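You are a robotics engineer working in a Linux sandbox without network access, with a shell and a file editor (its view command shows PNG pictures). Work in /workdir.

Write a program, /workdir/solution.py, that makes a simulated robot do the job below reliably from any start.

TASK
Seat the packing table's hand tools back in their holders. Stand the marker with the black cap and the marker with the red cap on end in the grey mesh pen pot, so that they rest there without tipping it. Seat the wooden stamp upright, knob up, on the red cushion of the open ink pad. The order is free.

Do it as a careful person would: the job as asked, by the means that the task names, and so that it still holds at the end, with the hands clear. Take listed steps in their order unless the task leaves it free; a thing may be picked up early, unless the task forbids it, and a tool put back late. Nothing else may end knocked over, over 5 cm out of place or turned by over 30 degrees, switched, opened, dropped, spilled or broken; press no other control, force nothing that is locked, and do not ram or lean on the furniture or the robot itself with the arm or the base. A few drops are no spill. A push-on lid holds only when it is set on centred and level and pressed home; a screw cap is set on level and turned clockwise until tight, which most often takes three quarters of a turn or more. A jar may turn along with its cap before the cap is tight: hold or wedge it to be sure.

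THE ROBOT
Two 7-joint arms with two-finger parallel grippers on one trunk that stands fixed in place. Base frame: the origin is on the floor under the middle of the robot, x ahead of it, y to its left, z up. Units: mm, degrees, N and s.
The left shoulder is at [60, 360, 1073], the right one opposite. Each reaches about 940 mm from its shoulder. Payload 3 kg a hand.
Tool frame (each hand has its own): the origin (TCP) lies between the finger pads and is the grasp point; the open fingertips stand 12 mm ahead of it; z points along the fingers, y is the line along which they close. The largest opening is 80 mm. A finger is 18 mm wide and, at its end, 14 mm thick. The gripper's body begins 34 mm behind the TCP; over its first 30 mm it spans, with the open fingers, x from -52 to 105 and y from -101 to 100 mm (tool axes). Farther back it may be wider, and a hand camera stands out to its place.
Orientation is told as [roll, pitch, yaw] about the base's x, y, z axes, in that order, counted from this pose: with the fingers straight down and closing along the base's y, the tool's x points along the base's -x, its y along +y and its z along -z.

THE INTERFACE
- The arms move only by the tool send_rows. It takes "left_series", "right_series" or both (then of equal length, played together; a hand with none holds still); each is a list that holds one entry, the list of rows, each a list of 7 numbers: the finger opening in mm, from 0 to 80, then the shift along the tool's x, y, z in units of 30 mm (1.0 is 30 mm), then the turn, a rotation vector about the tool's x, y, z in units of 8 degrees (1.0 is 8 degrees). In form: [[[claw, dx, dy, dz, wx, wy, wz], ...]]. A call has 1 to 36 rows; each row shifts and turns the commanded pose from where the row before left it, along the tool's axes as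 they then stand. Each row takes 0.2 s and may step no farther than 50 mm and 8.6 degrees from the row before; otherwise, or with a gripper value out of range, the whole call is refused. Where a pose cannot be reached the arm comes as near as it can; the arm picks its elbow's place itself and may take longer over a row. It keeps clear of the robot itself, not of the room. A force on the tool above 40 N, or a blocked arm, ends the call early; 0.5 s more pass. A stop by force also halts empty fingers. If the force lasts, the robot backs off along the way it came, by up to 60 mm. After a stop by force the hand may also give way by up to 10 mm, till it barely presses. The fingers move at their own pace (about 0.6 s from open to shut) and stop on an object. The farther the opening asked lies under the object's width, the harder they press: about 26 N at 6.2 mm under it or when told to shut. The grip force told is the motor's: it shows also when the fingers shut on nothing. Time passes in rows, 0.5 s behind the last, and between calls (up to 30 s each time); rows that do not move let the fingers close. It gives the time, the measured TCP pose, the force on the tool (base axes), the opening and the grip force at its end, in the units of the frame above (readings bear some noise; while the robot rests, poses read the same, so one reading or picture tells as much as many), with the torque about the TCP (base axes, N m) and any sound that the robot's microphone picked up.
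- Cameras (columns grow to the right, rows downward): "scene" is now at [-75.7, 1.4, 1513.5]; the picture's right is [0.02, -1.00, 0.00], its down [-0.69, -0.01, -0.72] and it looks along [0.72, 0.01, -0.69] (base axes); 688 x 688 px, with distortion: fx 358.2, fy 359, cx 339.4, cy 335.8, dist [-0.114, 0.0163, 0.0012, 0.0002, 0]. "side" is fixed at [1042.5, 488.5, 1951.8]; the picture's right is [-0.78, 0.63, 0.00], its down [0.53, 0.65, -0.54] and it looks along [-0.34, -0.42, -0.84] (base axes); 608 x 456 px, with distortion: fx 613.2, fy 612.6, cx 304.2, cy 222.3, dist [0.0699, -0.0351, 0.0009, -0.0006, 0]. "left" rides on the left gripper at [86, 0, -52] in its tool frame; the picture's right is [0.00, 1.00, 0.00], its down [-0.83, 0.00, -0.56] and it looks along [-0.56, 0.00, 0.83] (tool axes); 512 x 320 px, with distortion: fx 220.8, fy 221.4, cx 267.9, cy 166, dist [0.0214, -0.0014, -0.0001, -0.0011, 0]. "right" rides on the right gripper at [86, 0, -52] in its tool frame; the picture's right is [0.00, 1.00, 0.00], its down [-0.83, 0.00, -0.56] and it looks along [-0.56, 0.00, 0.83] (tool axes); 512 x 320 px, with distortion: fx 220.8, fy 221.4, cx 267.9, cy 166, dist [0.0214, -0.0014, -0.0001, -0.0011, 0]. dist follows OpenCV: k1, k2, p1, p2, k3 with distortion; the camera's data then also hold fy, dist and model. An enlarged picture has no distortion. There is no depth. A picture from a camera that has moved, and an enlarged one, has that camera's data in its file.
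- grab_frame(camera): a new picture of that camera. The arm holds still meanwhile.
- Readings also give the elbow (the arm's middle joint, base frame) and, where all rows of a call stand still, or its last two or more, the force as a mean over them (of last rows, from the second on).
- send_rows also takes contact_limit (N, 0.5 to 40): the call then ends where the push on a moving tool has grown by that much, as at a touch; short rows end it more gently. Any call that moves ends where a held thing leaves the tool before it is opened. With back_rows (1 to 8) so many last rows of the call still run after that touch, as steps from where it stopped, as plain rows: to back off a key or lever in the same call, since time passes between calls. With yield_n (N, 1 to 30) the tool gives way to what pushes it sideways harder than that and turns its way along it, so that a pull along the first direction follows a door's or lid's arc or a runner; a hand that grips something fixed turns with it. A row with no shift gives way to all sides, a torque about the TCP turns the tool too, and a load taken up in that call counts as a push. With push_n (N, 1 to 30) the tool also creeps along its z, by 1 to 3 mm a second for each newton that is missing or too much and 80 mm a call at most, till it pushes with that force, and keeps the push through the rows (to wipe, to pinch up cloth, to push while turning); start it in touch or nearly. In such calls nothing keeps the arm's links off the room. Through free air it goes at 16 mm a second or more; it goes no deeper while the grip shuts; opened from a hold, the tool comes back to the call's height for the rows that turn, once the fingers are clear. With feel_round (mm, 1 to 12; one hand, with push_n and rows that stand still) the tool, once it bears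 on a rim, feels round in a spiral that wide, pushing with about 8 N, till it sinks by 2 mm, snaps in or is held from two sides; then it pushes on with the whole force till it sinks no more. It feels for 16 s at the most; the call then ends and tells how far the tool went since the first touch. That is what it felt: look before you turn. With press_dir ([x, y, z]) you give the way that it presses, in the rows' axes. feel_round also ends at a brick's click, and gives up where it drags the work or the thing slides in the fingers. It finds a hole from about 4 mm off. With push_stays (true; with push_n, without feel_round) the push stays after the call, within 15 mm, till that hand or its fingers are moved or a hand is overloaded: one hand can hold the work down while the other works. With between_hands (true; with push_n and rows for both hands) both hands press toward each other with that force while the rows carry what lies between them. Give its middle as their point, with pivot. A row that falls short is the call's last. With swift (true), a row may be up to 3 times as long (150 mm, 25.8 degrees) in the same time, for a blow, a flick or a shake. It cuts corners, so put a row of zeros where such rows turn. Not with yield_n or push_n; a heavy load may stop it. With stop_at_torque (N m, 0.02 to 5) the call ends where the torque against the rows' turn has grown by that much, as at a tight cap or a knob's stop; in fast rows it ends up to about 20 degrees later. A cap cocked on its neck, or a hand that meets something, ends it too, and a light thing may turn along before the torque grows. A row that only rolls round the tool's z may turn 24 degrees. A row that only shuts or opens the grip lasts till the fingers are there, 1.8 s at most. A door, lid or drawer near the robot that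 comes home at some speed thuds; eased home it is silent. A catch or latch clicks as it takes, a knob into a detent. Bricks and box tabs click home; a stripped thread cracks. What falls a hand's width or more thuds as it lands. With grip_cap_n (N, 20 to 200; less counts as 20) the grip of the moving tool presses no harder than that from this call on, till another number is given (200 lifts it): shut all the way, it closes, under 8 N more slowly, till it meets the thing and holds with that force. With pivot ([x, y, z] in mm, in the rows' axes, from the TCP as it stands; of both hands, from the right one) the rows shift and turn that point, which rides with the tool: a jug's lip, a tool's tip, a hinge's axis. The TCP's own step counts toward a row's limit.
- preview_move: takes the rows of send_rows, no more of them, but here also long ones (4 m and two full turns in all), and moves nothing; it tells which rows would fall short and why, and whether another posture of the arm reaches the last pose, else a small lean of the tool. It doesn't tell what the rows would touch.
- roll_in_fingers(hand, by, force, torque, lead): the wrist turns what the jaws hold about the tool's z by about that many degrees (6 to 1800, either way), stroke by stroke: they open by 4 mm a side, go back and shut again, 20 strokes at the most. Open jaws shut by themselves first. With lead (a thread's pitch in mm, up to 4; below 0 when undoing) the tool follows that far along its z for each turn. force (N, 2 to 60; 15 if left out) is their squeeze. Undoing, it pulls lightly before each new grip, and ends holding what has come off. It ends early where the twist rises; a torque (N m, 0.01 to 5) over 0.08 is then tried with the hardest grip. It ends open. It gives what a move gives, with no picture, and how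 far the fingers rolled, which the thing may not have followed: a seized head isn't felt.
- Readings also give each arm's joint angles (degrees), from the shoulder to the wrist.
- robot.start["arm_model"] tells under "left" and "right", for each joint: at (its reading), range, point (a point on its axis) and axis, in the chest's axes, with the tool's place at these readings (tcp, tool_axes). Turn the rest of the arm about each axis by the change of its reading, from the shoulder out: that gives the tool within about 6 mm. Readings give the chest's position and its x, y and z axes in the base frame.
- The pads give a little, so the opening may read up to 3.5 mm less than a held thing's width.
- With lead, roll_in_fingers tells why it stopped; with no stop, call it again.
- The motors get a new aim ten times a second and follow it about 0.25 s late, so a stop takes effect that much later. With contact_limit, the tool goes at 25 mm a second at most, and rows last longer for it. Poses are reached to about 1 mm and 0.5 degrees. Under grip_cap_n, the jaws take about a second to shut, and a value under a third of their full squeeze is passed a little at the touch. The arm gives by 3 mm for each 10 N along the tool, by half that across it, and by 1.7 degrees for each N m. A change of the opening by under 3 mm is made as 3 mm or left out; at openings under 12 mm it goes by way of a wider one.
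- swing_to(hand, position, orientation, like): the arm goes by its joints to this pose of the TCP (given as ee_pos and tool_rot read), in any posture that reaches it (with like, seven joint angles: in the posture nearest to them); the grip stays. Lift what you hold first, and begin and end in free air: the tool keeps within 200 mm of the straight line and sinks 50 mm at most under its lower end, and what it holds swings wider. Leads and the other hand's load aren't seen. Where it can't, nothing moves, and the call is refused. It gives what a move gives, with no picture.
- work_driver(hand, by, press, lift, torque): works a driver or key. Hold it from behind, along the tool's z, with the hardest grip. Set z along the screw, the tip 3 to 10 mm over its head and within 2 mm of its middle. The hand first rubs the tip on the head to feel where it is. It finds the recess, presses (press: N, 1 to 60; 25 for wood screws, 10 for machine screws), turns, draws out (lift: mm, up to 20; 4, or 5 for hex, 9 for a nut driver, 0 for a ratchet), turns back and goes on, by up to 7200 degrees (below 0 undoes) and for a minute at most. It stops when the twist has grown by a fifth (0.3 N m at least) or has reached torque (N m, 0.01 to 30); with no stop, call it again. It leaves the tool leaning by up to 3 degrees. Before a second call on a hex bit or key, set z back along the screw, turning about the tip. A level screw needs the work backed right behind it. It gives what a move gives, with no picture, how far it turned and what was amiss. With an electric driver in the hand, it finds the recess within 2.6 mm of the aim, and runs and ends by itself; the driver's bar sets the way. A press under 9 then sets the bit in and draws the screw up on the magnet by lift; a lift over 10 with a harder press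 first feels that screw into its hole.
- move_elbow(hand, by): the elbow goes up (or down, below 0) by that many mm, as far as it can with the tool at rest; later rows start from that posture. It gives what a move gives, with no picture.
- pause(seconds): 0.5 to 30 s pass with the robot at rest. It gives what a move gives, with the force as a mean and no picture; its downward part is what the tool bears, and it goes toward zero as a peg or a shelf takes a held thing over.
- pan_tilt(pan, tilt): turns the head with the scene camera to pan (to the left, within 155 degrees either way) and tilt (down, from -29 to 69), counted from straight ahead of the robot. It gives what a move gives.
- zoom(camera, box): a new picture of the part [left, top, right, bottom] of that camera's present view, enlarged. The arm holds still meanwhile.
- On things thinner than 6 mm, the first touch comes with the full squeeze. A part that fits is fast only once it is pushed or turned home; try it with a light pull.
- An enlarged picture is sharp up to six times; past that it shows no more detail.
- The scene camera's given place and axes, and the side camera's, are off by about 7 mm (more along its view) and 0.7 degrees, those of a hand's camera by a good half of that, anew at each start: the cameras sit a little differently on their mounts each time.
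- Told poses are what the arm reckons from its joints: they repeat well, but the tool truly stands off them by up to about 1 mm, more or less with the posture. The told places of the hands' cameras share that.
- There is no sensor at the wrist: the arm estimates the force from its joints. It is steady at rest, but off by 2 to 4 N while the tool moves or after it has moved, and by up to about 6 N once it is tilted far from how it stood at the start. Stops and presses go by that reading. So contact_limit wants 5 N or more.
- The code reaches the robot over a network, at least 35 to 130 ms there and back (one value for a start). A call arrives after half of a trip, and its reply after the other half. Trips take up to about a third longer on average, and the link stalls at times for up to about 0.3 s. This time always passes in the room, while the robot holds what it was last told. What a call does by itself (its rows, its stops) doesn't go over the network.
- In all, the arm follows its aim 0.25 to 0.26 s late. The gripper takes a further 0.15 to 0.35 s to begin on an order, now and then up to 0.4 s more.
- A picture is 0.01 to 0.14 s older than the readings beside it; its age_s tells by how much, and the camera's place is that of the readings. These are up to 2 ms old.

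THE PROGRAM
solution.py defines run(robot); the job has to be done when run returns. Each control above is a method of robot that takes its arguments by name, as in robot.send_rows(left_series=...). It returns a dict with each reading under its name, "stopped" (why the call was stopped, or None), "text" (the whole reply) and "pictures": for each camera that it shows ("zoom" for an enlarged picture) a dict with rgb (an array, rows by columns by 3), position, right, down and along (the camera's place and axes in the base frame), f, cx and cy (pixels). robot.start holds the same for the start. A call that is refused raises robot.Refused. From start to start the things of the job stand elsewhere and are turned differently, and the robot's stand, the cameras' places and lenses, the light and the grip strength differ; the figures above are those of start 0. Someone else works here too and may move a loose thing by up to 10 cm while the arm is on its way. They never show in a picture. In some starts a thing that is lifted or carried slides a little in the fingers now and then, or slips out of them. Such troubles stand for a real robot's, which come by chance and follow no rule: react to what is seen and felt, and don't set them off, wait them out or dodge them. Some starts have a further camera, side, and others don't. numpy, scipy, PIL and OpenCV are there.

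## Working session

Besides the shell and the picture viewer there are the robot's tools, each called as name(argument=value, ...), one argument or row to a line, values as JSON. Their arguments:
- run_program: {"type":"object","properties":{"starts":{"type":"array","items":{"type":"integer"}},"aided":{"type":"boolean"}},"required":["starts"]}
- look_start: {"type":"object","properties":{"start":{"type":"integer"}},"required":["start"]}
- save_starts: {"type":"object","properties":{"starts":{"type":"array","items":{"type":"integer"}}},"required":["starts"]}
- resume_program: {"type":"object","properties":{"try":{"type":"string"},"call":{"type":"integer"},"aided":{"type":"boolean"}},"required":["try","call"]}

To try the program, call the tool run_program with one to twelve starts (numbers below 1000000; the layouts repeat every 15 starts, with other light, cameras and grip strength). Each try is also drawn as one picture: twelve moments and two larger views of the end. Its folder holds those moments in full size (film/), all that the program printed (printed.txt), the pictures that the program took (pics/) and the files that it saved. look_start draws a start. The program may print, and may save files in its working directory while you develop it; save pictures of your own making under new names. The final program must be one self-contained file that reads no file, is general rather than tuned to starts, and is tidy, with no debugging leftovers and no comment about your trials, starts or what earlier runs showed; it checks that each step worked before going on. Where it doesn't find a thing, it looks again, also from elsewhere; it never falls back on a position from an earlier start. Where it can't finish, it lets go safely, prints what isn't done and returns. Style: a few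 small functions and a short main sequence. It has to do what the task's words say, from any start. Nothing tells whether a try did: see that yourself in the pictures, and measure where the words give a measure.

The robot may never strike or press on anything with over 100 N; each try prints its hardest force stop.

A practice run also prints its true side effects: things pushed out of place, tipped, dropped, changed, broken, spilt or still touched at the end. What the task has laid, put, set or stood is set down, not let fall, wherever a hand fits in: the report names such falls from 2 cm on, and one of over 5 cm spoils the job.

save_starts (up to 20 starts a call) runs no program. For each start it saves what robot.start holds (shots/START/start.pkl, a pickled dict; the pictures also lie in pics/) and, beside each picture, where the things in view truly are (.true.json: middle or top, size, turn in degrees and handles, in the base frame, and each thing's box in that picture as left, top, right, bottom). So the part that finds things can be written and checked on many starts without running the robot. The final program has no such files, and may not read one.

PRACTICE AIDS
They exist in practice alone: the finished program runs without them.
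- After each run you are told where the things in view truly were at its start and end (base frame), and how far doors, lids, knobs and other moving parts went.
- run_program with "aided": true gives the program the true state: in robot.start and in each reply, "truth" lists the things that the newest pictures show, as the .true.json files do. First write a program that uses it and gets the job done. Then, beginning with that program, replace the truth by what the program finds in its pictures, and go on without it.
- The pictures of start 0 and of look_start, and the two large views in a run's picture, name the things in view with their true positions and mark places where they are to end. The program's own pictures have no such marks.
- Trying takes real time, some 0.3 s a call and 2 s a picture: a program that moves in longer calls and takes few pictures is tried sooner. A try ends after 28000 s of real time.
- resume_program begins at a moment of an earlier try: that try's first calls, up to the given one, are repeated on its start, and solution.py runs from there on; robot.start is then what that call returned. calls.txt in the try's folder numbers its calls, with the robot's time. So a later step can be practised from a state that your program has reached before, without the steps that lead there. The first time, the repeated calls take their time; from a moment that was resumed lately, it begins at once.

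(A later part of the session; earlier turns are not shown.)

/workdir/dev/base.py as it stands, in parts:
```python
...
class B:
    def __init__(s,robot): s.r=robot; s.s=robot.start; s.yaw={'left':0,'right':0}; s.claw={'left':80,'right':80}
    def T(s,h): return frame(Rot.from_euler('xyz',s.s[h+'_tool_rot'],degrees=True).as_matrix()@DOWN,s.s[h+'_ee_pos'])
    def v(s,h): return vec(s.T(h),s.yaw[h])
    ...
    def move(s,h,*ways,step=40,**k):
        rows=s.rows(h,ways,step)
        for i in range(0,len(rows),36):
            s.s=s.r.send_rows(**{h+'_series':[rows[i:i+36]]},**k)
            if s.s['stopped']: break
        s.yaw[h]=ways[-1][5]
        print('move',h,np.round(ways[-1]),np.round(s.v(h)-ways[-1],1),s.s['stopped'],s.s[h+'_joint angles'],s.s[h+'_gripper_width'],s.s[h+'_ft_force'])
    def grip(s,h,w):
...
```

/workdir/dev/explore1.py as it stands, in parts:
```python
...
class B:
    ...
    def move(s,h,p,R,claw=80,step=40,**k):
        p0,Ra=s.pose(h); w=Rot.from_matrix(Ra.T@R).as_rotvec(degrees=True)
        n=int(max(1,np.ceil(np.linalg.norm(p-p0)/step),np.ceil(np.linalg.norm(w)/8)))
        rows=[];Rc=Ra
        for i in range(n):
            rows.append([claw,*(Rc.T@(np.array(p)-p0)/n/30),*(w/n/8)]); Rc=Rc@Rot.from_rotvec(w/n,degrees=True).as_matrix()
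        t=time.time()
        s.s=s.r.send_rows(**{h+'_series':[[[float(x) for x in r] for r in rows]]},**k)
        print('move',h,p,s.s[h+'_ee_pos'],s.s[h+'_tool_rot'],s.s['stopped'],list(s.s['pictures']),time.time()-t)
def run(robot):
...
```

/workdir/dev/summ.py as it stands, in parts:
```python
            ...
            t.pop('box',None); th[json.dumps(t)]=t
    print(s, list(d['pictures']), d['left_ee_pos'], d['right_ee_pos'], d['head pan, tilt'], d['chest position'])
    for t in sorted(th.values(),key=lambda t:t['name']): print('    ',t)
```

View /workdir/dev/a.png

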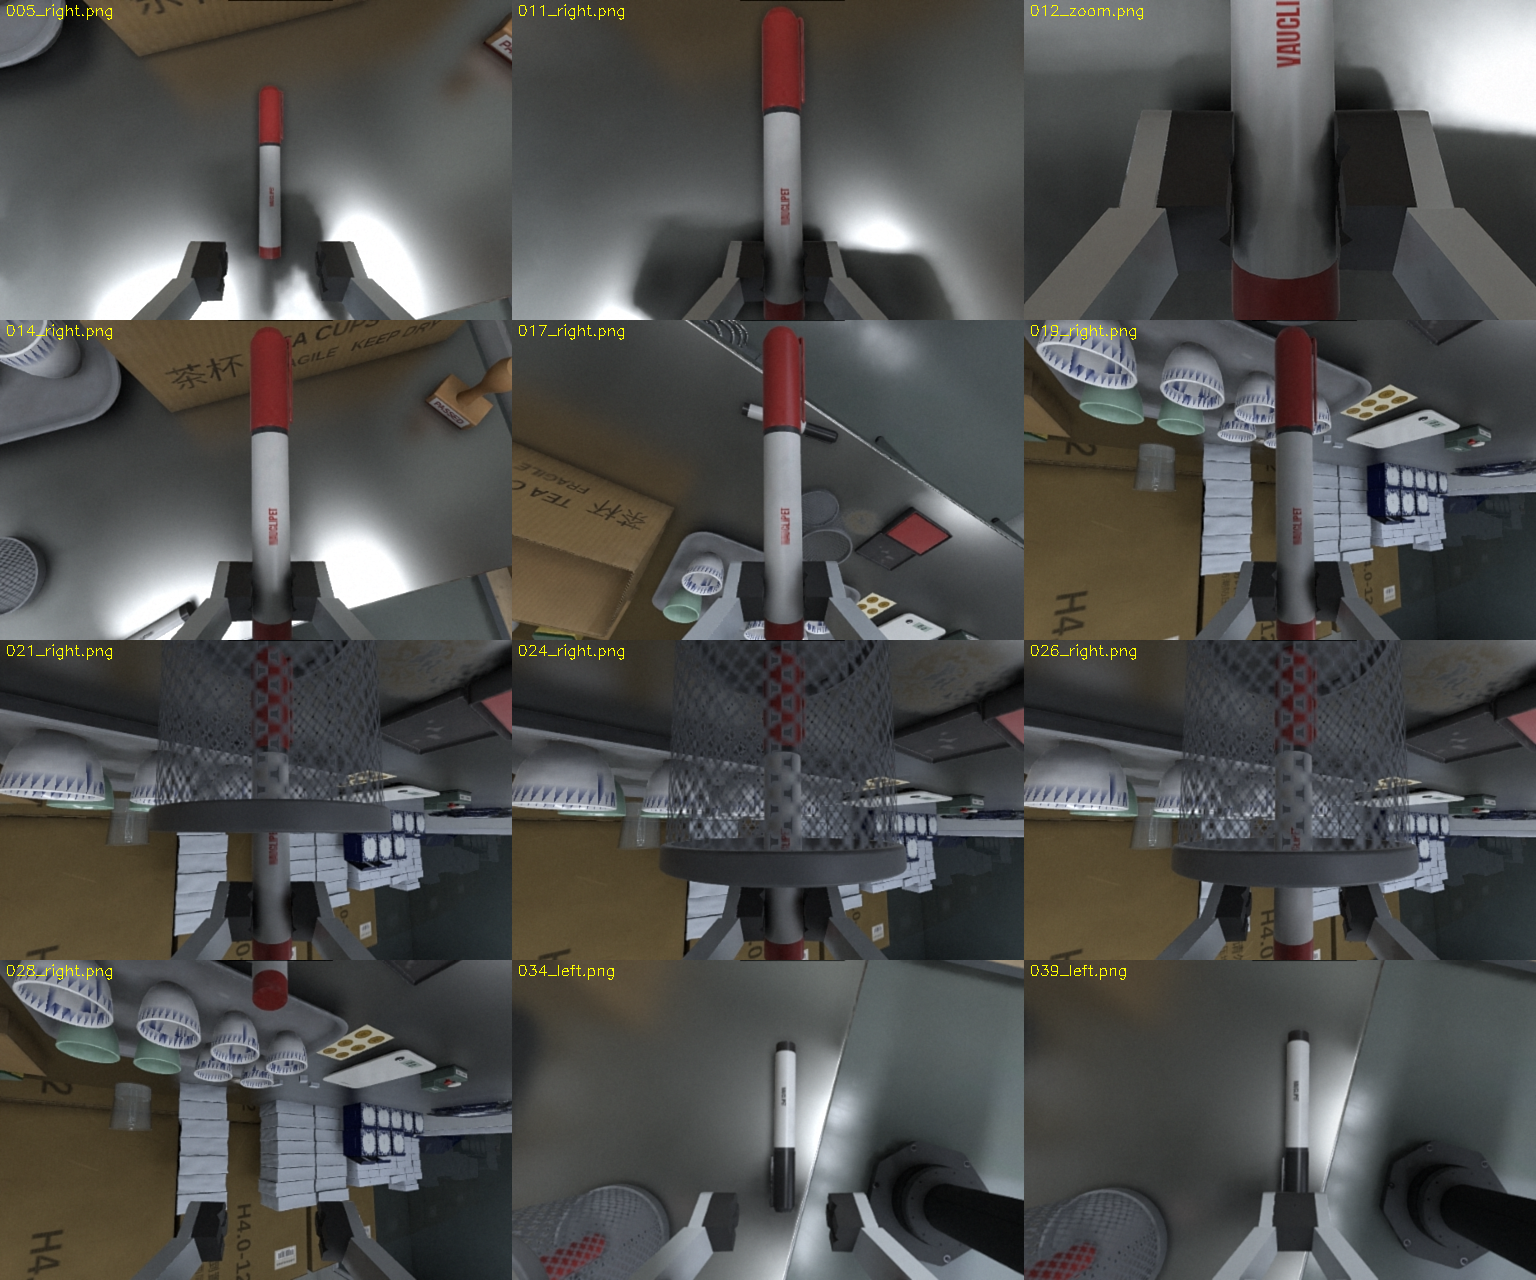

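```bash
cd /workdir; mkdir -p src; cat > src/a_head.py <<'E'
"""Stand both markers in the pen pot and seat the stamp on the ink pad.

Poses are 4x4 matrices in the base frame, in mm. Things are found by fitting their known shapes
to camera pictures. A thing that no single grip can take to its holder is first laid down at a
handier spot. After every move, good or bad, the table is surveyed anew.
"""
import itertools

import cv2
import numpy as np
from scipy.spatial.transform import Rotation

TABLE = 760.0
POT_RADIUS, POT_FLOOR, POT_RIM = 40.0, 4.0, 98.0
CUSHION, CUSHION_TOP = (48.0, 29.0), 14.0       # half length and width; height
MARKER_HALF, MARKER_RADIUS = 67.5, 9.0          # a marker's z runs from its middle to its cap
BLOCK, BLOCK_TOP = (29.0, 16.0), 21.0           # the stamp's z runs from its face to its knob
KNOB, KNOB_RADIUS, STAMP_TOP = 64.0, 14.0, 77.0
CARTON = (221.0, 351.0, 130.0)                  # its origin is the middle of its front foot line
MARKERS = ("red marker", "black marker")
HOLDER = {"red marker": "pot", "black marker": "pot", "stamp": "pad"}

SIDE = {"left": 1, "right": -1}
FINGERS_DOWN = np.diag([-1.0, 1.0, -1.0, 1.0])
TRAVEL = TABLE + 270                            # an empty hand clears everything at this height


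class Trouble(Exception):
    """A step did not go as planned."""


# ---------------------------------------------------------------- geometry

def stack(*columns):
    return np.stack(np.broadcast_arrays(*columns), -1).astype(float)


def grid(*axes):
    return np.array(list(itertools.product(*axes)), float)


def unit(v):
    return v / np.maximum(np.linalg.norm(v, axis=-1, keepdims=True), 1e-9)


def heading(v):
    return np.degrees(np.arctan2(v[..., 1], v[..., 0]))


def shift(x=0, y=0, z=0):
    offset = stack(x, y, z)
    poses = np.tile(np.eye(4), offset.shape[:-1] + (1, 1))
    poses[..., :3, 3] = offset
    return poses


def turn(x=0, y=0, z=0):
    """Poses turned by these rotation vectors, in degrees."""
    vectors = stack(x, y, z)
    poses = np.tile(np.eye(4), vectors.shape[:-1] + (1, 1))
    poses[..., :3, :3] = Rotation.from_rotvec(vectors, degrees=True).as_matrix()
    return poses


def apply(poses, points):
    return np.asarray(points, float) @ np.swapaxes(poses[..., :3, :3], -1, -2) + poses[..., None, :3, 3]


def ring(radius, z, count=24):
    angles = np.arange(count) * 2 * np.pi / count
    return stack(radius * np.cos(angles), radius * np.sin(angles), z)


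def slant(poses):
    """The angle between the poses' z and the vertical, either way up."""
    return np.degrees(np.arccos(np.minimum(abs(poses[..., 2, 2]), 1)))


def shoulder(hand):
    return np.array([60.0, 360.0 * SIDE[hand], 1073.0])


def to_coords(hand, tools):
    """Tool poses as [x, y, z, tilt about x, tilt about y, yaw], with the yaw that the wrist can make."""
    up = -tools[..., :3, 2]
    tilt = unit(stack(-up[..., 1], up[..., 0])) * np.degrees(np.arccos(np.clip(up[..., 2:], -1, 1)))
    yaw = heading((turn(-tilt[..., 0], -tilt[..., 1]) @ tools @ FINGERS_DOWN)[..., :3, 0])
    middle = heading(tools[..., :3, 3] - shoulder(hand)) - 45 * SIDE[hand]
    return np.concatenate([tools[..., :3, 3], tilt, stack(middle + (yaw - middle + 180) % 360 - 180)], -1)


def to_pose(coords):
    x, y, z, tilt_x, tilt_y, yaw = np.moveaxis(coords, -1, 0)
    return shift(x, y, z) @ turn(tilt_x, tilt_y) @ turn(z=yaw) @ FINGERS_DOWN


def at_height(coords, z):
    return np.array([*coords[:2], z, *coords[3:]])


# ---------------------------------------------------------------- arms

class Arm:
    def __init__(self, robot, hand):
        self.robot, self.hand, self.state = robot, hand, robot.start
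        self.claw, self.yaw = 80.0, 0.0

    @property
    def pose(self):
        roll, pitch, yaw = self.state[self.hand + "_tool_rot"]
        return shift(*self.state[self.hand + "_ee_pos"]) @ turn(z=yaw) @ turn(y=pitch) @ turn(roll) @ FINGERS_DOWN

    @property
    def coords(self):
        coords = to_coords(self.hand, self.pose)
        coords[5] += 360 * round((self.yaw - coords[5]) / 360)
        return coords

    @property
    def width(self):
        return self.state[self.hand + "_gripper_width"]

    def rows(self, way, mm, degrees):
        """Rows along straight legs through these tool coordinates, no longer than mm and degrees."""
        stops = [self.coords]
        for end in way:
            leg = end - stops[-1]
            size = max(np.linalg.norm(leg[:3]) / mm, (np.linalg.norm(leg[3:5]) + abs(leg[5])) / degrees)
            stops += list(np.linspace(stops[-1], end, int(size) + 2)[1:])
        poses = to_pose(np.array(stops))
        steps = np.linalg.inv(poses[:-1]) @ poses[1:]
        turns = Rotation.from_matrix(steps[:, :3, :3]).as_rotvec(degrees=True)
        return np.column_stack([np.full(len(steps), self.claw), steps[:, :3, 3] / 30, turns / 8]).tolist()

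    def send(self, rows, **options):
        self.state = self.robot.send_rows(**{self.hand + "_series": [rows]}, **options)
        return self.state["stopped"]

    def reaches(self, way):
        rows = self.rows(way, 400, 30)
        if len(rows) > 36:
            return False
        text = self.robot.preview_move(**{self.hand + "_series": [rows]})["text"]
        LOG('preview', self.hand, text[:150])
        return "fall short" not in text

    def move(self, *way, mm=35):
        rows = self.rows(way, mm, 7)
        for first in range(0, len(rows), 36):
            stopped = self.send(rows[first:first + 36])
            self.yaw += sum(-8 * row[6] for row in rows[first:first + 36])
            self.yaw = self.coords[5]
            if stopped:
                raise Trouble(f"the {self.hand} arm stopped: {stopped}")
        LOG('move', self.hand, np.round(way[-1]), np.round(self.coords - way[-1], 1), self.state[self.hand + '_joint angles'], self.width)
        if abs(self.coords - way[-1]).max() > 6:
            raise Trouble(f"the {self.hand} arm fell short")

    def feel(self, end):
        """Go slowly to these coordinates; tell whether the tool touched something on the way."""
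        stopped = self.send(self.rows([end], 15, 4), contact_limit=5)
        LOG('feel', self.hand, np.round(end), np.round(self.coords - end, 1), (stopped or '')[:70], self.state[self.hand + '_joint angles'], self.width)
        return bool(stopped)

    def grip(self, claw):
        self.claw = claw
        self.send([[claw, 0, 0, 0, 0, 0, 0]])
        LOG('grip', claw, self.width)

    def rise(self):
        if self.coords[2] < TRAVEL:
            self.send(self.rows([at_height(self.coords, TRAVEL)], 35, 7))

    def park(self):
        """Go to a rest beside the head's view, in a relaxed posture."""
        self.rise()
        self.state = self.robot.swing_to(hand=self.hand, position=[400, 470 * SIDE[self.hand], 1120],
                                         orientation=[0, 0, 0], like=[-18, -30, 0, 142, 0, 68, -18])
        self.yaw = 0.0
        LOG('park', self.hand, self.state[self.hand + '_joint angles'], self.state['stopped'])

E
cat > src/c_plan.py <<'E'

# ---------------------------------------------------------------- planning

def parts(name):
    """A thing's shape as a list of (points in its own frame, radius round them)."""
    if name in MARKERS:
        return [(grid([0], [0], np.linspace(a, b, 4)), MARKER_RADIUS + 1) for a, b in ((-60, -20), (-20, 20), (20, 60))]
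    if name == "stamp":
        return [(grid([-BLOCK[0], 0, BLOCK[0]], [-BLOCK[1], BLOCK[1]], [0, BLOCK_TOP]), 0),
                (grid([0], [0], [BLOCK_TOP + 10, KNOB]), KNOB_RADIUS)]
    if name == "pot":
        return [(grid([0], [0], [POT_RIM - POT_RADIUS]), POT_RADIUS)]
    if name == "pad":
        return [(grid([-55, 55], [-36, 108], [16]), 0)]
    return [(grid([0, CARTON[0]], [-CARTON[1] / 2, CARTON[1] / 2], [CARTON[2]]), 0),
            (grid([40, 400], [0, 1200], [70]), 0)]      # the crockery beside the carton


def clearance(points, world):
    """The least distance from each set of points to the things, each taken as solid down to the table."""
    least = np.full(points.shape[:-2], 60.0)
    for name, pose in world.items():
        for corners, radius in parts(name):
            corners = apply(pose, corners)
            middle, size, angle = cv2.minAreaRect(corners[:, :2].astype(np.float32))
            beside = np.maximum(abs((points[..., :2] - middle) @ turn(z=angle)[:2, :2]) - np.divide(size, 2), 0)
            beside = np.hypot(beside[..., 0], beside[..., 1]) - radius
            above = points[..., 2] - corners[:, 2].max() - radius
            least = np.minimum(least, np.maximum(beside, above).min(-1))
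    return least


def hand_points(opening):
    """Points on the outside of the hand, its camera and every place where its wrist may be."""
    spread = opening / 2 + 14
    return np.vstack([grid([-9, 9], [-spread, -spread + 14, spread - 14, spread], [12, 0]),
                      grid([-12, 12], [-spread - 12, spread + 12], [-20]),
                      grid([-52, -24, 4, 32], np.linspace(-101, 101, 9), [-34]),
                      grid([-52, 32], np.linspace(-101, 101, 9), [-64, -100]),
                      grid([55, 80, 105], [-18, 18], [-34, -64]),
                      ring(85, -110, 16), ring(88, -145, 16), ring(132, -163, 20), ring(150, -207, 24)])


def body_points(name):
    return np.vstack([(points[:, None] + ring(radius, 0, 6 if radius else 1)).reshape(-1, 3) for points, radius in parts(name)])


def opening(name):
    return 38.0 if name in MARKERS else 52.0


def strain(hand, tools):
    """How hard the poses are for the arm: stretch, wrist twist and tilt; infinite out of reach."""
    coords = to_coords(hand, tools)
    along = tools[..., :3, 2]
    back = shoulder(hand) - (tools[..., :3, 3] - 207 * along)
    depth = (back * along).sum(-1)
    stretch = np.hypot(np.linalg.norm(back - depth[..., None] * along, axis=-1) - 88, depth)
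    twist = abs(coords[..., 5] - heading(tools[..., :3, 3] - shoulder(hand)) + 45 * SIDE[hand])
    tilt = np.linalg.norm(coords[..., 3:5], axis=-1)
    cost = np.maximum(stretch - 660, 0) / 25 + np.maximum(twist - 130, 0) / 20 + (tilt / 45) ** 2 / 2
    return np.where((stretch < 712) & (tilt < 62), cost, np.inf)


def effort(hand, name, tools, others):
    """The cost of having the open hand at each of these poses; infinite where it would touch something."""
    cost = strain(hand, tools)
    fit = np.isfinite(cost)
    room = clearance(apply(tools[fit], hand_points(opening(name))), others)
    cost[fit] += np.where(room > 4, 25 / np.maximum(room, 4), np.inf)
    return cost


def grips(name, pose):
    """Tool poses for taking the thing: from all round if it stands, else tilted along it."""
    if slant(pose) < 30:
        toward, tilt = grid(range(0, 360, 15), (0, 15, 30, 42)).T
        knob = apply(pose, [[0, 0, KNOB if name == "stamp" else 50 * np.sign(pose[2, 2])]])[0]
        return shift(*knob) @ turn(z=toward) @ turn(y=-tilt) @ FINGERS_DOWN
    if name == "stamp":
        spot, end, tilt = grid([KNOB], [1], (0, 35, 40, 45)).T
    else:
        spot, end, tilt = np.vstack([grid([49], (1, -1), (0, 20, 35, 40, 45)), grid((0, 25, -25, -49), (1, -1), (0, 20))]).T
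    x, y, z = apply(pose, stack(0, 0, spot * end)).T
    tips = 12 * np.cos(np.radians(tilt)) + 9 * np.sin(np.radians(tilt))
    toward = heading(-end[:, None] * pose[:3, 2])
    return shift(x, y, np.maximum(z, TABLE + tips + 1)) @ turn(z=toward) @ turn(y=-tilt) @ turn(z=180) @ FINGERS_DOWN


def seats(name, world):
    """The poses in which the thing sits in its holder, and the cost of each."""
    if name == "stamp":
        askew, flip = grid((0, -8, 8), (0, 180)).T
        return world["pad"] @ shift(z=CUSHION_TOP) @ turn(z=askew + flip), abs(askew) / 16
    mates = {k: v for k, v in world.items() if k in MARKERS and k != name and in_holder(k, world)}
    slot, spin, flip = grid(range(0, 360, 30), range(0, 360, 15), (0, 180)).T
    poses = (shift(*world["pot"][:3, 3]) @ turn(z=slot) @ shift(16, 0, POT_FLOOR + MARKER_HALF)
             @ turn(z=spin) @ turn(flip))
    if not mates:
        return poses, 1 - np.cos(np.radians(slot))      # the far side first: it leaves room for the second
    room = clearance(apply(poses, body_points(name)), mates)
    return poses, 8 / np.maximum(room + 4, 1)


def spots(name, world, others):
    """Free places on the table where the thing can be put down between two moves, and the cost of each."""
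    x, y, spin = grid(world["carton"][0, 3] - np.arange(70, 220, 35), range(-240, 241, 40), range(0, 360, 30)).T
    pose = world[name]
    rest = shift(z=TABLE) if name == "stamp" else shift(z=TABLE + MARKER_RADIUS - pose[2, 3]) @ shift(-pose[0, 3], -pose[1, 3]) @ pose
    poses = shift(x, y) @ turn(z=spin) @ rest
    room = clearance(apply(poses, body_points(name)), others)
    free = room > 20
    return poses[free], 30 / room[free] + abs(x[free] - x.mean()) / 100


def transfers(name, pose, targets, target_costs, others, hands, picks=None):
    """All ways to take the thing from its pose to a target in one grip, as (cost, hand, pick, place), best first."""
    found = []
    picks = grips(name, pose) if picks is None else picks
    for hand in hands:
        for pick, pick_cost in zip(picks, effort(hand, name, picks, others)):
            if np.isfinite(pick_cost):
                places = targets @ np.linalg.inv(pose) @ pick
                swing = abs(to_coords(hand, places)[:, 5] - to_coords(hand, pick)[5])
                costs = pick_cost + target_costs + effort(hand, name, places, others) + swing / 360
                found += [(costs[i], hand, pick, places[i]) for i in np.flatnonzero(np.isfinite(costs))]
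    return sorted(found, key=lambda option: option[0])

E
cat > dev/layouts.py <<'E'
import json,glob,numpy as np
def load(s):
    th={}
    for f in glob.glob(f'/workdir/shots/{s}/pics/*.true.json'):
        for t in json.load(open(f))['things']:
            t.pop('box',None); th[json.dumps(t)]=t
    return list(th.values())
E
python3 - <<'E'
import sys; sys.path.insert(0,'/workdir/dev')
import pickle,numpy as np,cv2
# top-down rectified start pictures to read off the table's edge and the carton
from layouts import load
rows=[]
for s in range(15):
    c=pickle.load(open(f'/workdir/shots/{s}/start.pkl','rb'))['pictures']['scene']
    X,Y=np.meshgrid(np.arange(1000,480,-2.),np.arange(420,-700,-2.),indexing='ij')
    P=np.stack([X,Y,X*0+760],-1)-c['position']
    R=np.array([c['right'],c['down'],c['along']])
    K=np.array([[c['f'],0,c['cx']],[0,c['fy'],c['cy']],[0,0,1]])
    uv=cv2.projectPoints((P@R.T).reshape(-1,3),np.zeros(3),np.zeros(3),K,c['dist'])[0].reshape(*X.shape,2).astype(np.float32)
    im=cv2.remap(c['rgb'][...,::-1].copy(),uv[...,0],uv[...,1],cv2.INTER_LINEAR)
    im=np.clip(im*1.5,0,255).astype(np.uint8)
    for t in load(s):
        p=t.get('centre',t.get('top'))
        cv2.circle(im,(int((420-p[1])/2),int((1000-p[0])/2)),2,(0,255,0),-1)
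    for x in range(500,1000,100): cv2.putText(im,str(x),(0,(1000-x)//2),0,.35,(0,255,255))
    cv2.putText(im,str(s),(500,20),0,.6,(0,255,255))
    rows.append(im)
cv2.imwrite('/workdir/dev/a.png',np.vstack([np.hstack(rows[i:i+3]) for i in range(0,15,3)]))
E
```

```text
(no output)
```

View /workdir/dev/a.png

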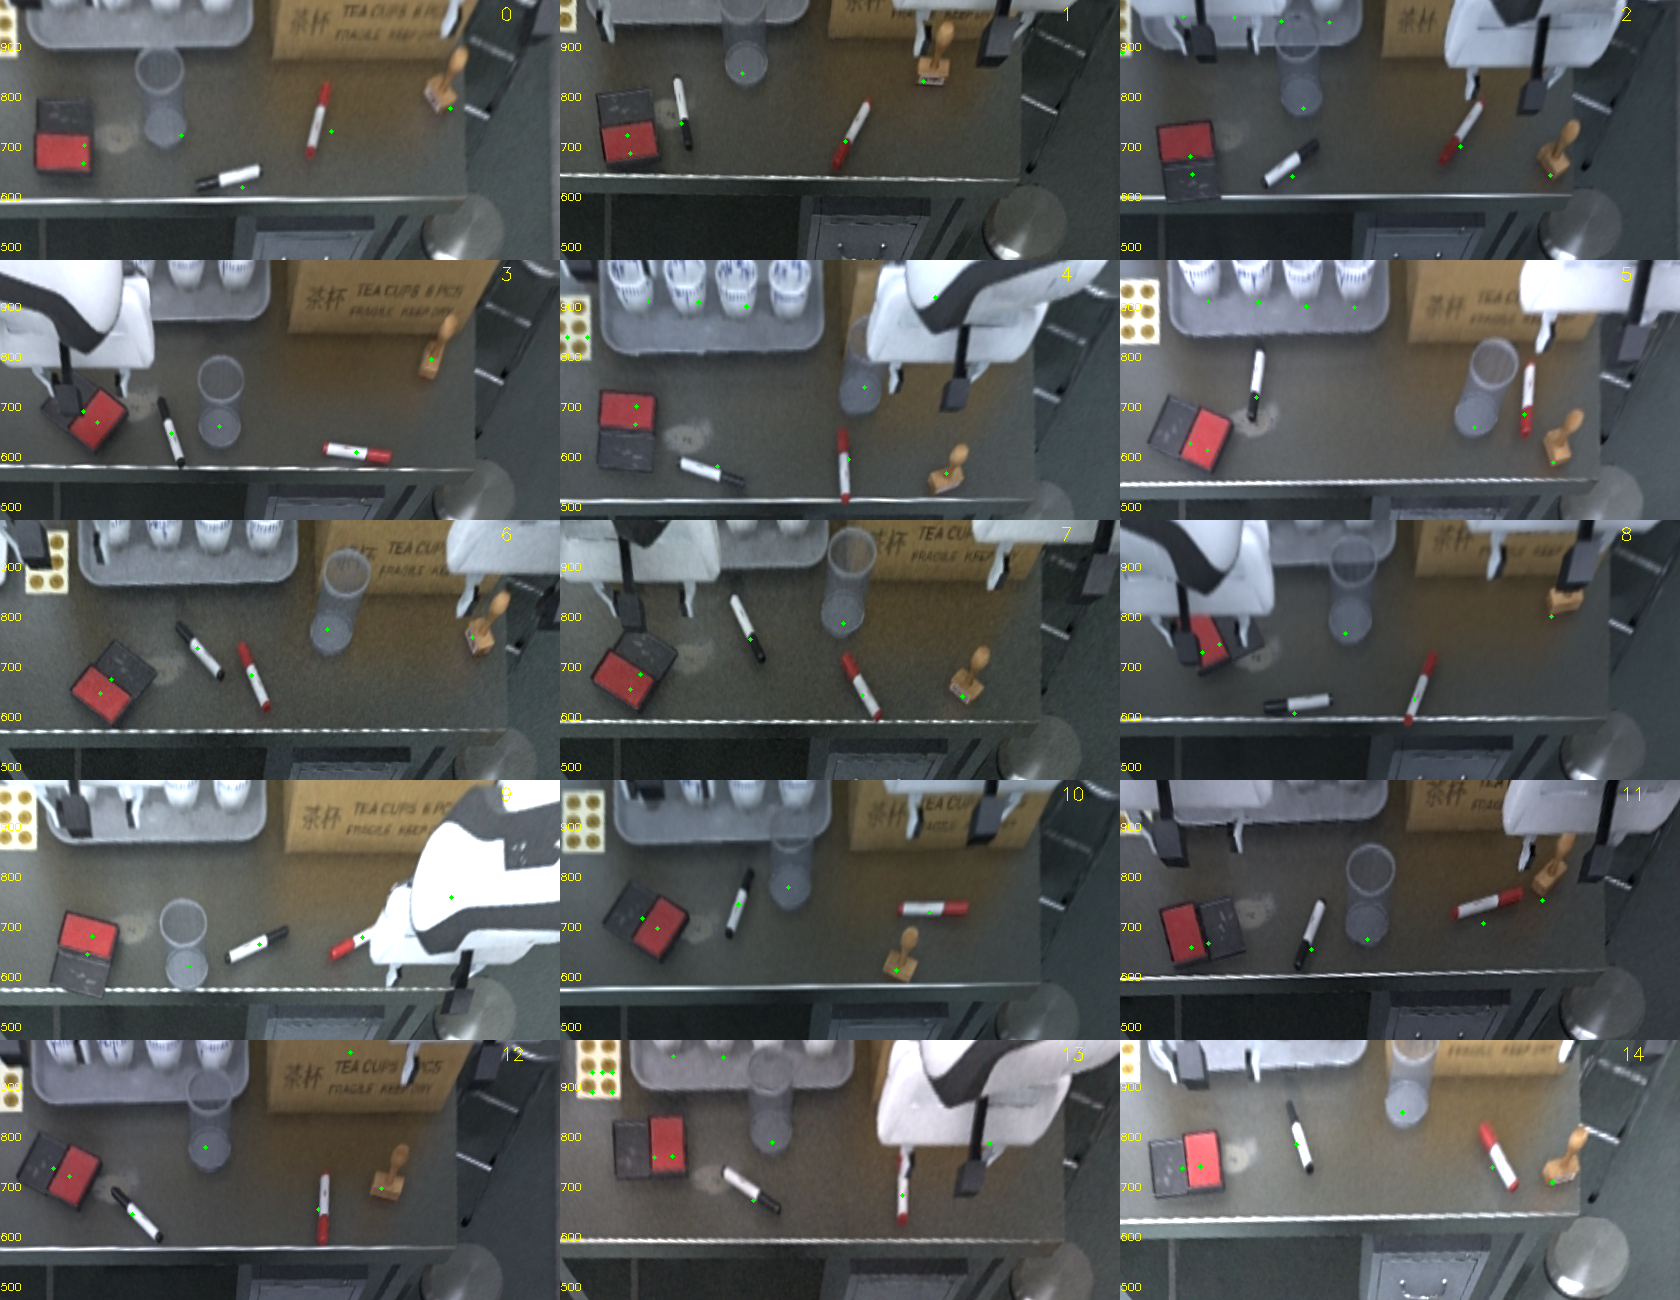

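```bash
cd /workdir; python3 - <<'E'
import cv2,numpy as np
ims=[cv2.imread(f'shots/{s}/pics/000_{c}.png') for s in (1,2,3,5,9,14) for c in ('right','left')]
cv2.imwrite('dev/a.png',np.vstack([np.hstack(ims[i:i+3]) for i in range(0,12,3)]))
import pickle
for s in range(20):
    d=pickle.load(open(f'shots/{s}/start.pkl','rb'))
    from scipy.spatial.transform import Rotation as R
    o=[]
    for h in ('left','right'):
        c=d['pictures'][h]; M=R.from_euler('xyz',d[h+'_tool_rot'],degrees=True).as_matrix()@np.diag([-1,1,-1])
        o+=[np.round(M.T@(c['position']-d[h+'_ee_pos']),1),np.round(M.T@c['along'],3),c['f'],c['cx'],c['cy'],c['rgb'].shape[:2]]
    c=d['pictures']['scene']
    print(s,*o,c['position'],c['f'],c['dist'][:2],c['rgb'].shape[:2])
E
```

```text
0 [ 86.3   0.1 -51.1] [-0.563 -0.001  0.827] 220.8 267.9 166.0 (320, 512) [ 86.7  -0.8 -52.3] [-0.563 -0.     0.827] 220.8 267.9 166.0 (320, 512) [-7.5700e+01  1.4000e+00  1.5135e+03] 358.2 [-0.114   0.0163] (688, 688)
1 [ 86.5   0.  -50.7] [-0.561  0.     0.828] 220.8 267.9 166.0 (320, 512) [ 86.2   0.9 -52.5] [-0.561 -0.     0.828] 220.8 267.9 166.0 (320, 512) [ -81.8   -6.1 1504.2] 410.5 [-0.114   0.0163] (688, 688)
2 [ 86.2   0.1 -50.9] [-0.562 -0.     0.827] 220.8 267.9 166.0 (320, 512) [ 85.8   0.  -52.3] [-0.563 -0.001  0.827] 220.8 267.9 166.0 (320, 512) [-7.0500e+01  5.0000e-01  1.5239e+03] 346.6 [-0.114   0.0163] (688, 688)
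3 [ 86.2  -0.1 -51.2] [-0.561  0.     0.828] 220.8 267.9 166.0 (320, 512) [ 87.1  -0.1 -52.2] [-0.562 -0.001  0.827] 220.8 267.9 166.0 (320, 512) [ -67.8    2.5 1531.3] 405.9 [-0.114   0.0163] (688, 688)
4 [ 86.2   0.1 -50.8] [-0.563 -0.     0.827] 220.8 267.9 166.0 (320, 512) [ 84.7  -0.6 -50.4] [-0.562 -0.     0.827] 220.8 267.9 166.0 (320, 512) [ -70.5   -2.1 1523.9] 350.7 [-0.114   0.0163] (688, 688)
5 [ 86.4   0.1 -50.9] [-0.561  0.     0.828] 220.8 267.9 166.0 (320, 512) [ 85.6   0.1 -52.3] [-0.562 -0.     0.827] 220.8 267.9 166.0 (320, 512) [ -75.2  -15.1 1516.8] 338.0 [-0.114   0.0163] (688, 688)
6 [ 86.4  -0.5 -50.7] [-0.563 -0.001  0.827] 220.8 267.9 166.0 (320, 512) [ 86.8   0.9 -52.4] [-0.563 -0.     0.827] 220.8 267.9 166.0 (320, 512) [ -79.5   -6.4 1507.5] 424.1 [-0.114   0.0163] (688, 688)
7 [ 86.2   0.3 -50.7] [-0.563  0.     0.827] 220.8 267.9 166.0 (320, 512) [ 85.6  -0.5 -52.7] [-0.562  0.     0.827] 220.8 267.9 166.0 (320, 512) [ -75.5   -8.5 1514.4] 405.2 [-0.114   0.0163] (688, 688)
8 [ 86.1   0.  -51. ] [-0.561 -0.     0.828] 220.8 267.9 166.0 (320, 512) [ 87.   -0.5 -52.2] [-0.562  0.     0.827] 220.8 267.9 166.0 (320, 512) [ -75.     5.9 1514.9] 357.6 [-0.114   0.0163] (688, 688)
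9 [ 86.    0.2 -50.8] [-0.562 -0.     0.827] 220.8 267.9 166.0 (320, 512) [ 86.6  -1.1 -52.4] [-0.562  0.     0.827] 220.8 267.9 166.0 (320, 512) [ -69.1  -11.3 1529.5] 409.7 [-0.114   0.0163] (688, 688)
10 [ 86.4   0.  -51.4] [-0.563 -0.     0.827] 220.8 267.9 166.0 (320, 512) [ 86.7   0.6 -52.2] [-0.564  0.001  0.826] 220.8 267.9 166.0 (320, 512) [-8.1800e+01  2.0000e-01  1.5038e+03] 359.7 [-0.114   0.0163] (688, 688)
11 [ 86.2   0.1 -51.3] [-0.564  0.     0.826] 220.8 267.9 166.0 (320, 512) [ 85.9  -0.4 -52.4] [-0.564 -0.     0.826] 220.8 267.9 166.0 (320, 512) [ -75.9   -8.2 1513.7] 357.1 [-0.114   0.0163] (688, 688)
12 [ 85.8   0.1 -49.7] [-0.563 -0.002  0.827] 220.8 267.9 166.0 (320, 512) [ 85.9   0.6 -52.4] [-0.564 -0.001  0.826] 220.8 267.9 166.0 (320, 512) [ -79.     2.7 1508.1] 391.5 [-0.114   0.0163] (688, 688)
13 [ 86.4   0.  -51.1] [-0.563 -0.001  0.827] 220.8 267.9 166.0 (320, 512) [ 87.2  -0.2 -52.3] [-0.563 -0.001  0.826] 220.8 267.9 166.0 (320, 512) [ -88.7  -14.5 1496.8] 341.8 [-0.114   0.0163] (688, 688)
14 [ 86.5   0.3 -51.1] [-0.562  0.001  0.827] 220.8 267.9 166.0 (320, 512) [ 86.   -0.4 -52.5] [-0.562  0.001  0.827] 220.8 267.9 166.0 (320, 512) [ -80.7   -9.5 1506.2] 352.2 [-0.114   0.0163] (688, 688)
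15 [ 86.6   0.1 -51. ] [-0.563  0.001  0.826] 220.8 267.9 166.0 (320, 512) [ 85.5   0.1 -52.4] [-0.563  0.001  0.826] 220.8 267.9 166.0 (320, 512) [ -81.1  -13.  1506.3] 379.9 [-0.114   0.0163] (688, 688)
16 [ 82.8  -0.2 -45.4] [-0.563 -0.001  0.827] 220.8 267.9 166.0 (320, 512) [ 86.3   0.7 -52.3] [-0.562  0.001  0.827] 220.8 267.9 166.0 (320, 512) [ -66.4   15.3 1535.7] 330.8 [-0.114   0.0163] (688, 688)
17 [ 86.5  -0.2 -51.1] [-0.563 -0.001  0.827] 220.8 267.9 166.0 (320, 512) [ 86.2   0.8 -52.2] [-0.562 -0.001  0.827] 220.8 267.9 166.0 (320, 512) [ -83.3   -9.2 1502.5] 409.2 [-0.114   0.0163] (688, 688)
18 [ 86.4  -0.1 -50.8] [-0.564 -0.     0.826] 220.8 267.9 166.0 (320, 512) [ 87.1   0.8 -52.5] [-0.564 -0.     0.826] 220.8 267.9 166.0 (320, 512) [ -79.     3.  1507.9] 406.5 [-0.114   0.0163] (688, 688)
19 [ 84.    0.  -47.7] [-0.562 -0.     0.827] 220.8 267.9 166.0 (320, 512) [ 87.1  -0.3 -52.5] [-0.562 -0.     0.827] 220.8 267.9 166.0 (320, 512) [ -74.9  -14.9 1517.1] 406.7 [-0.114   0.0163] (688, 688)
```

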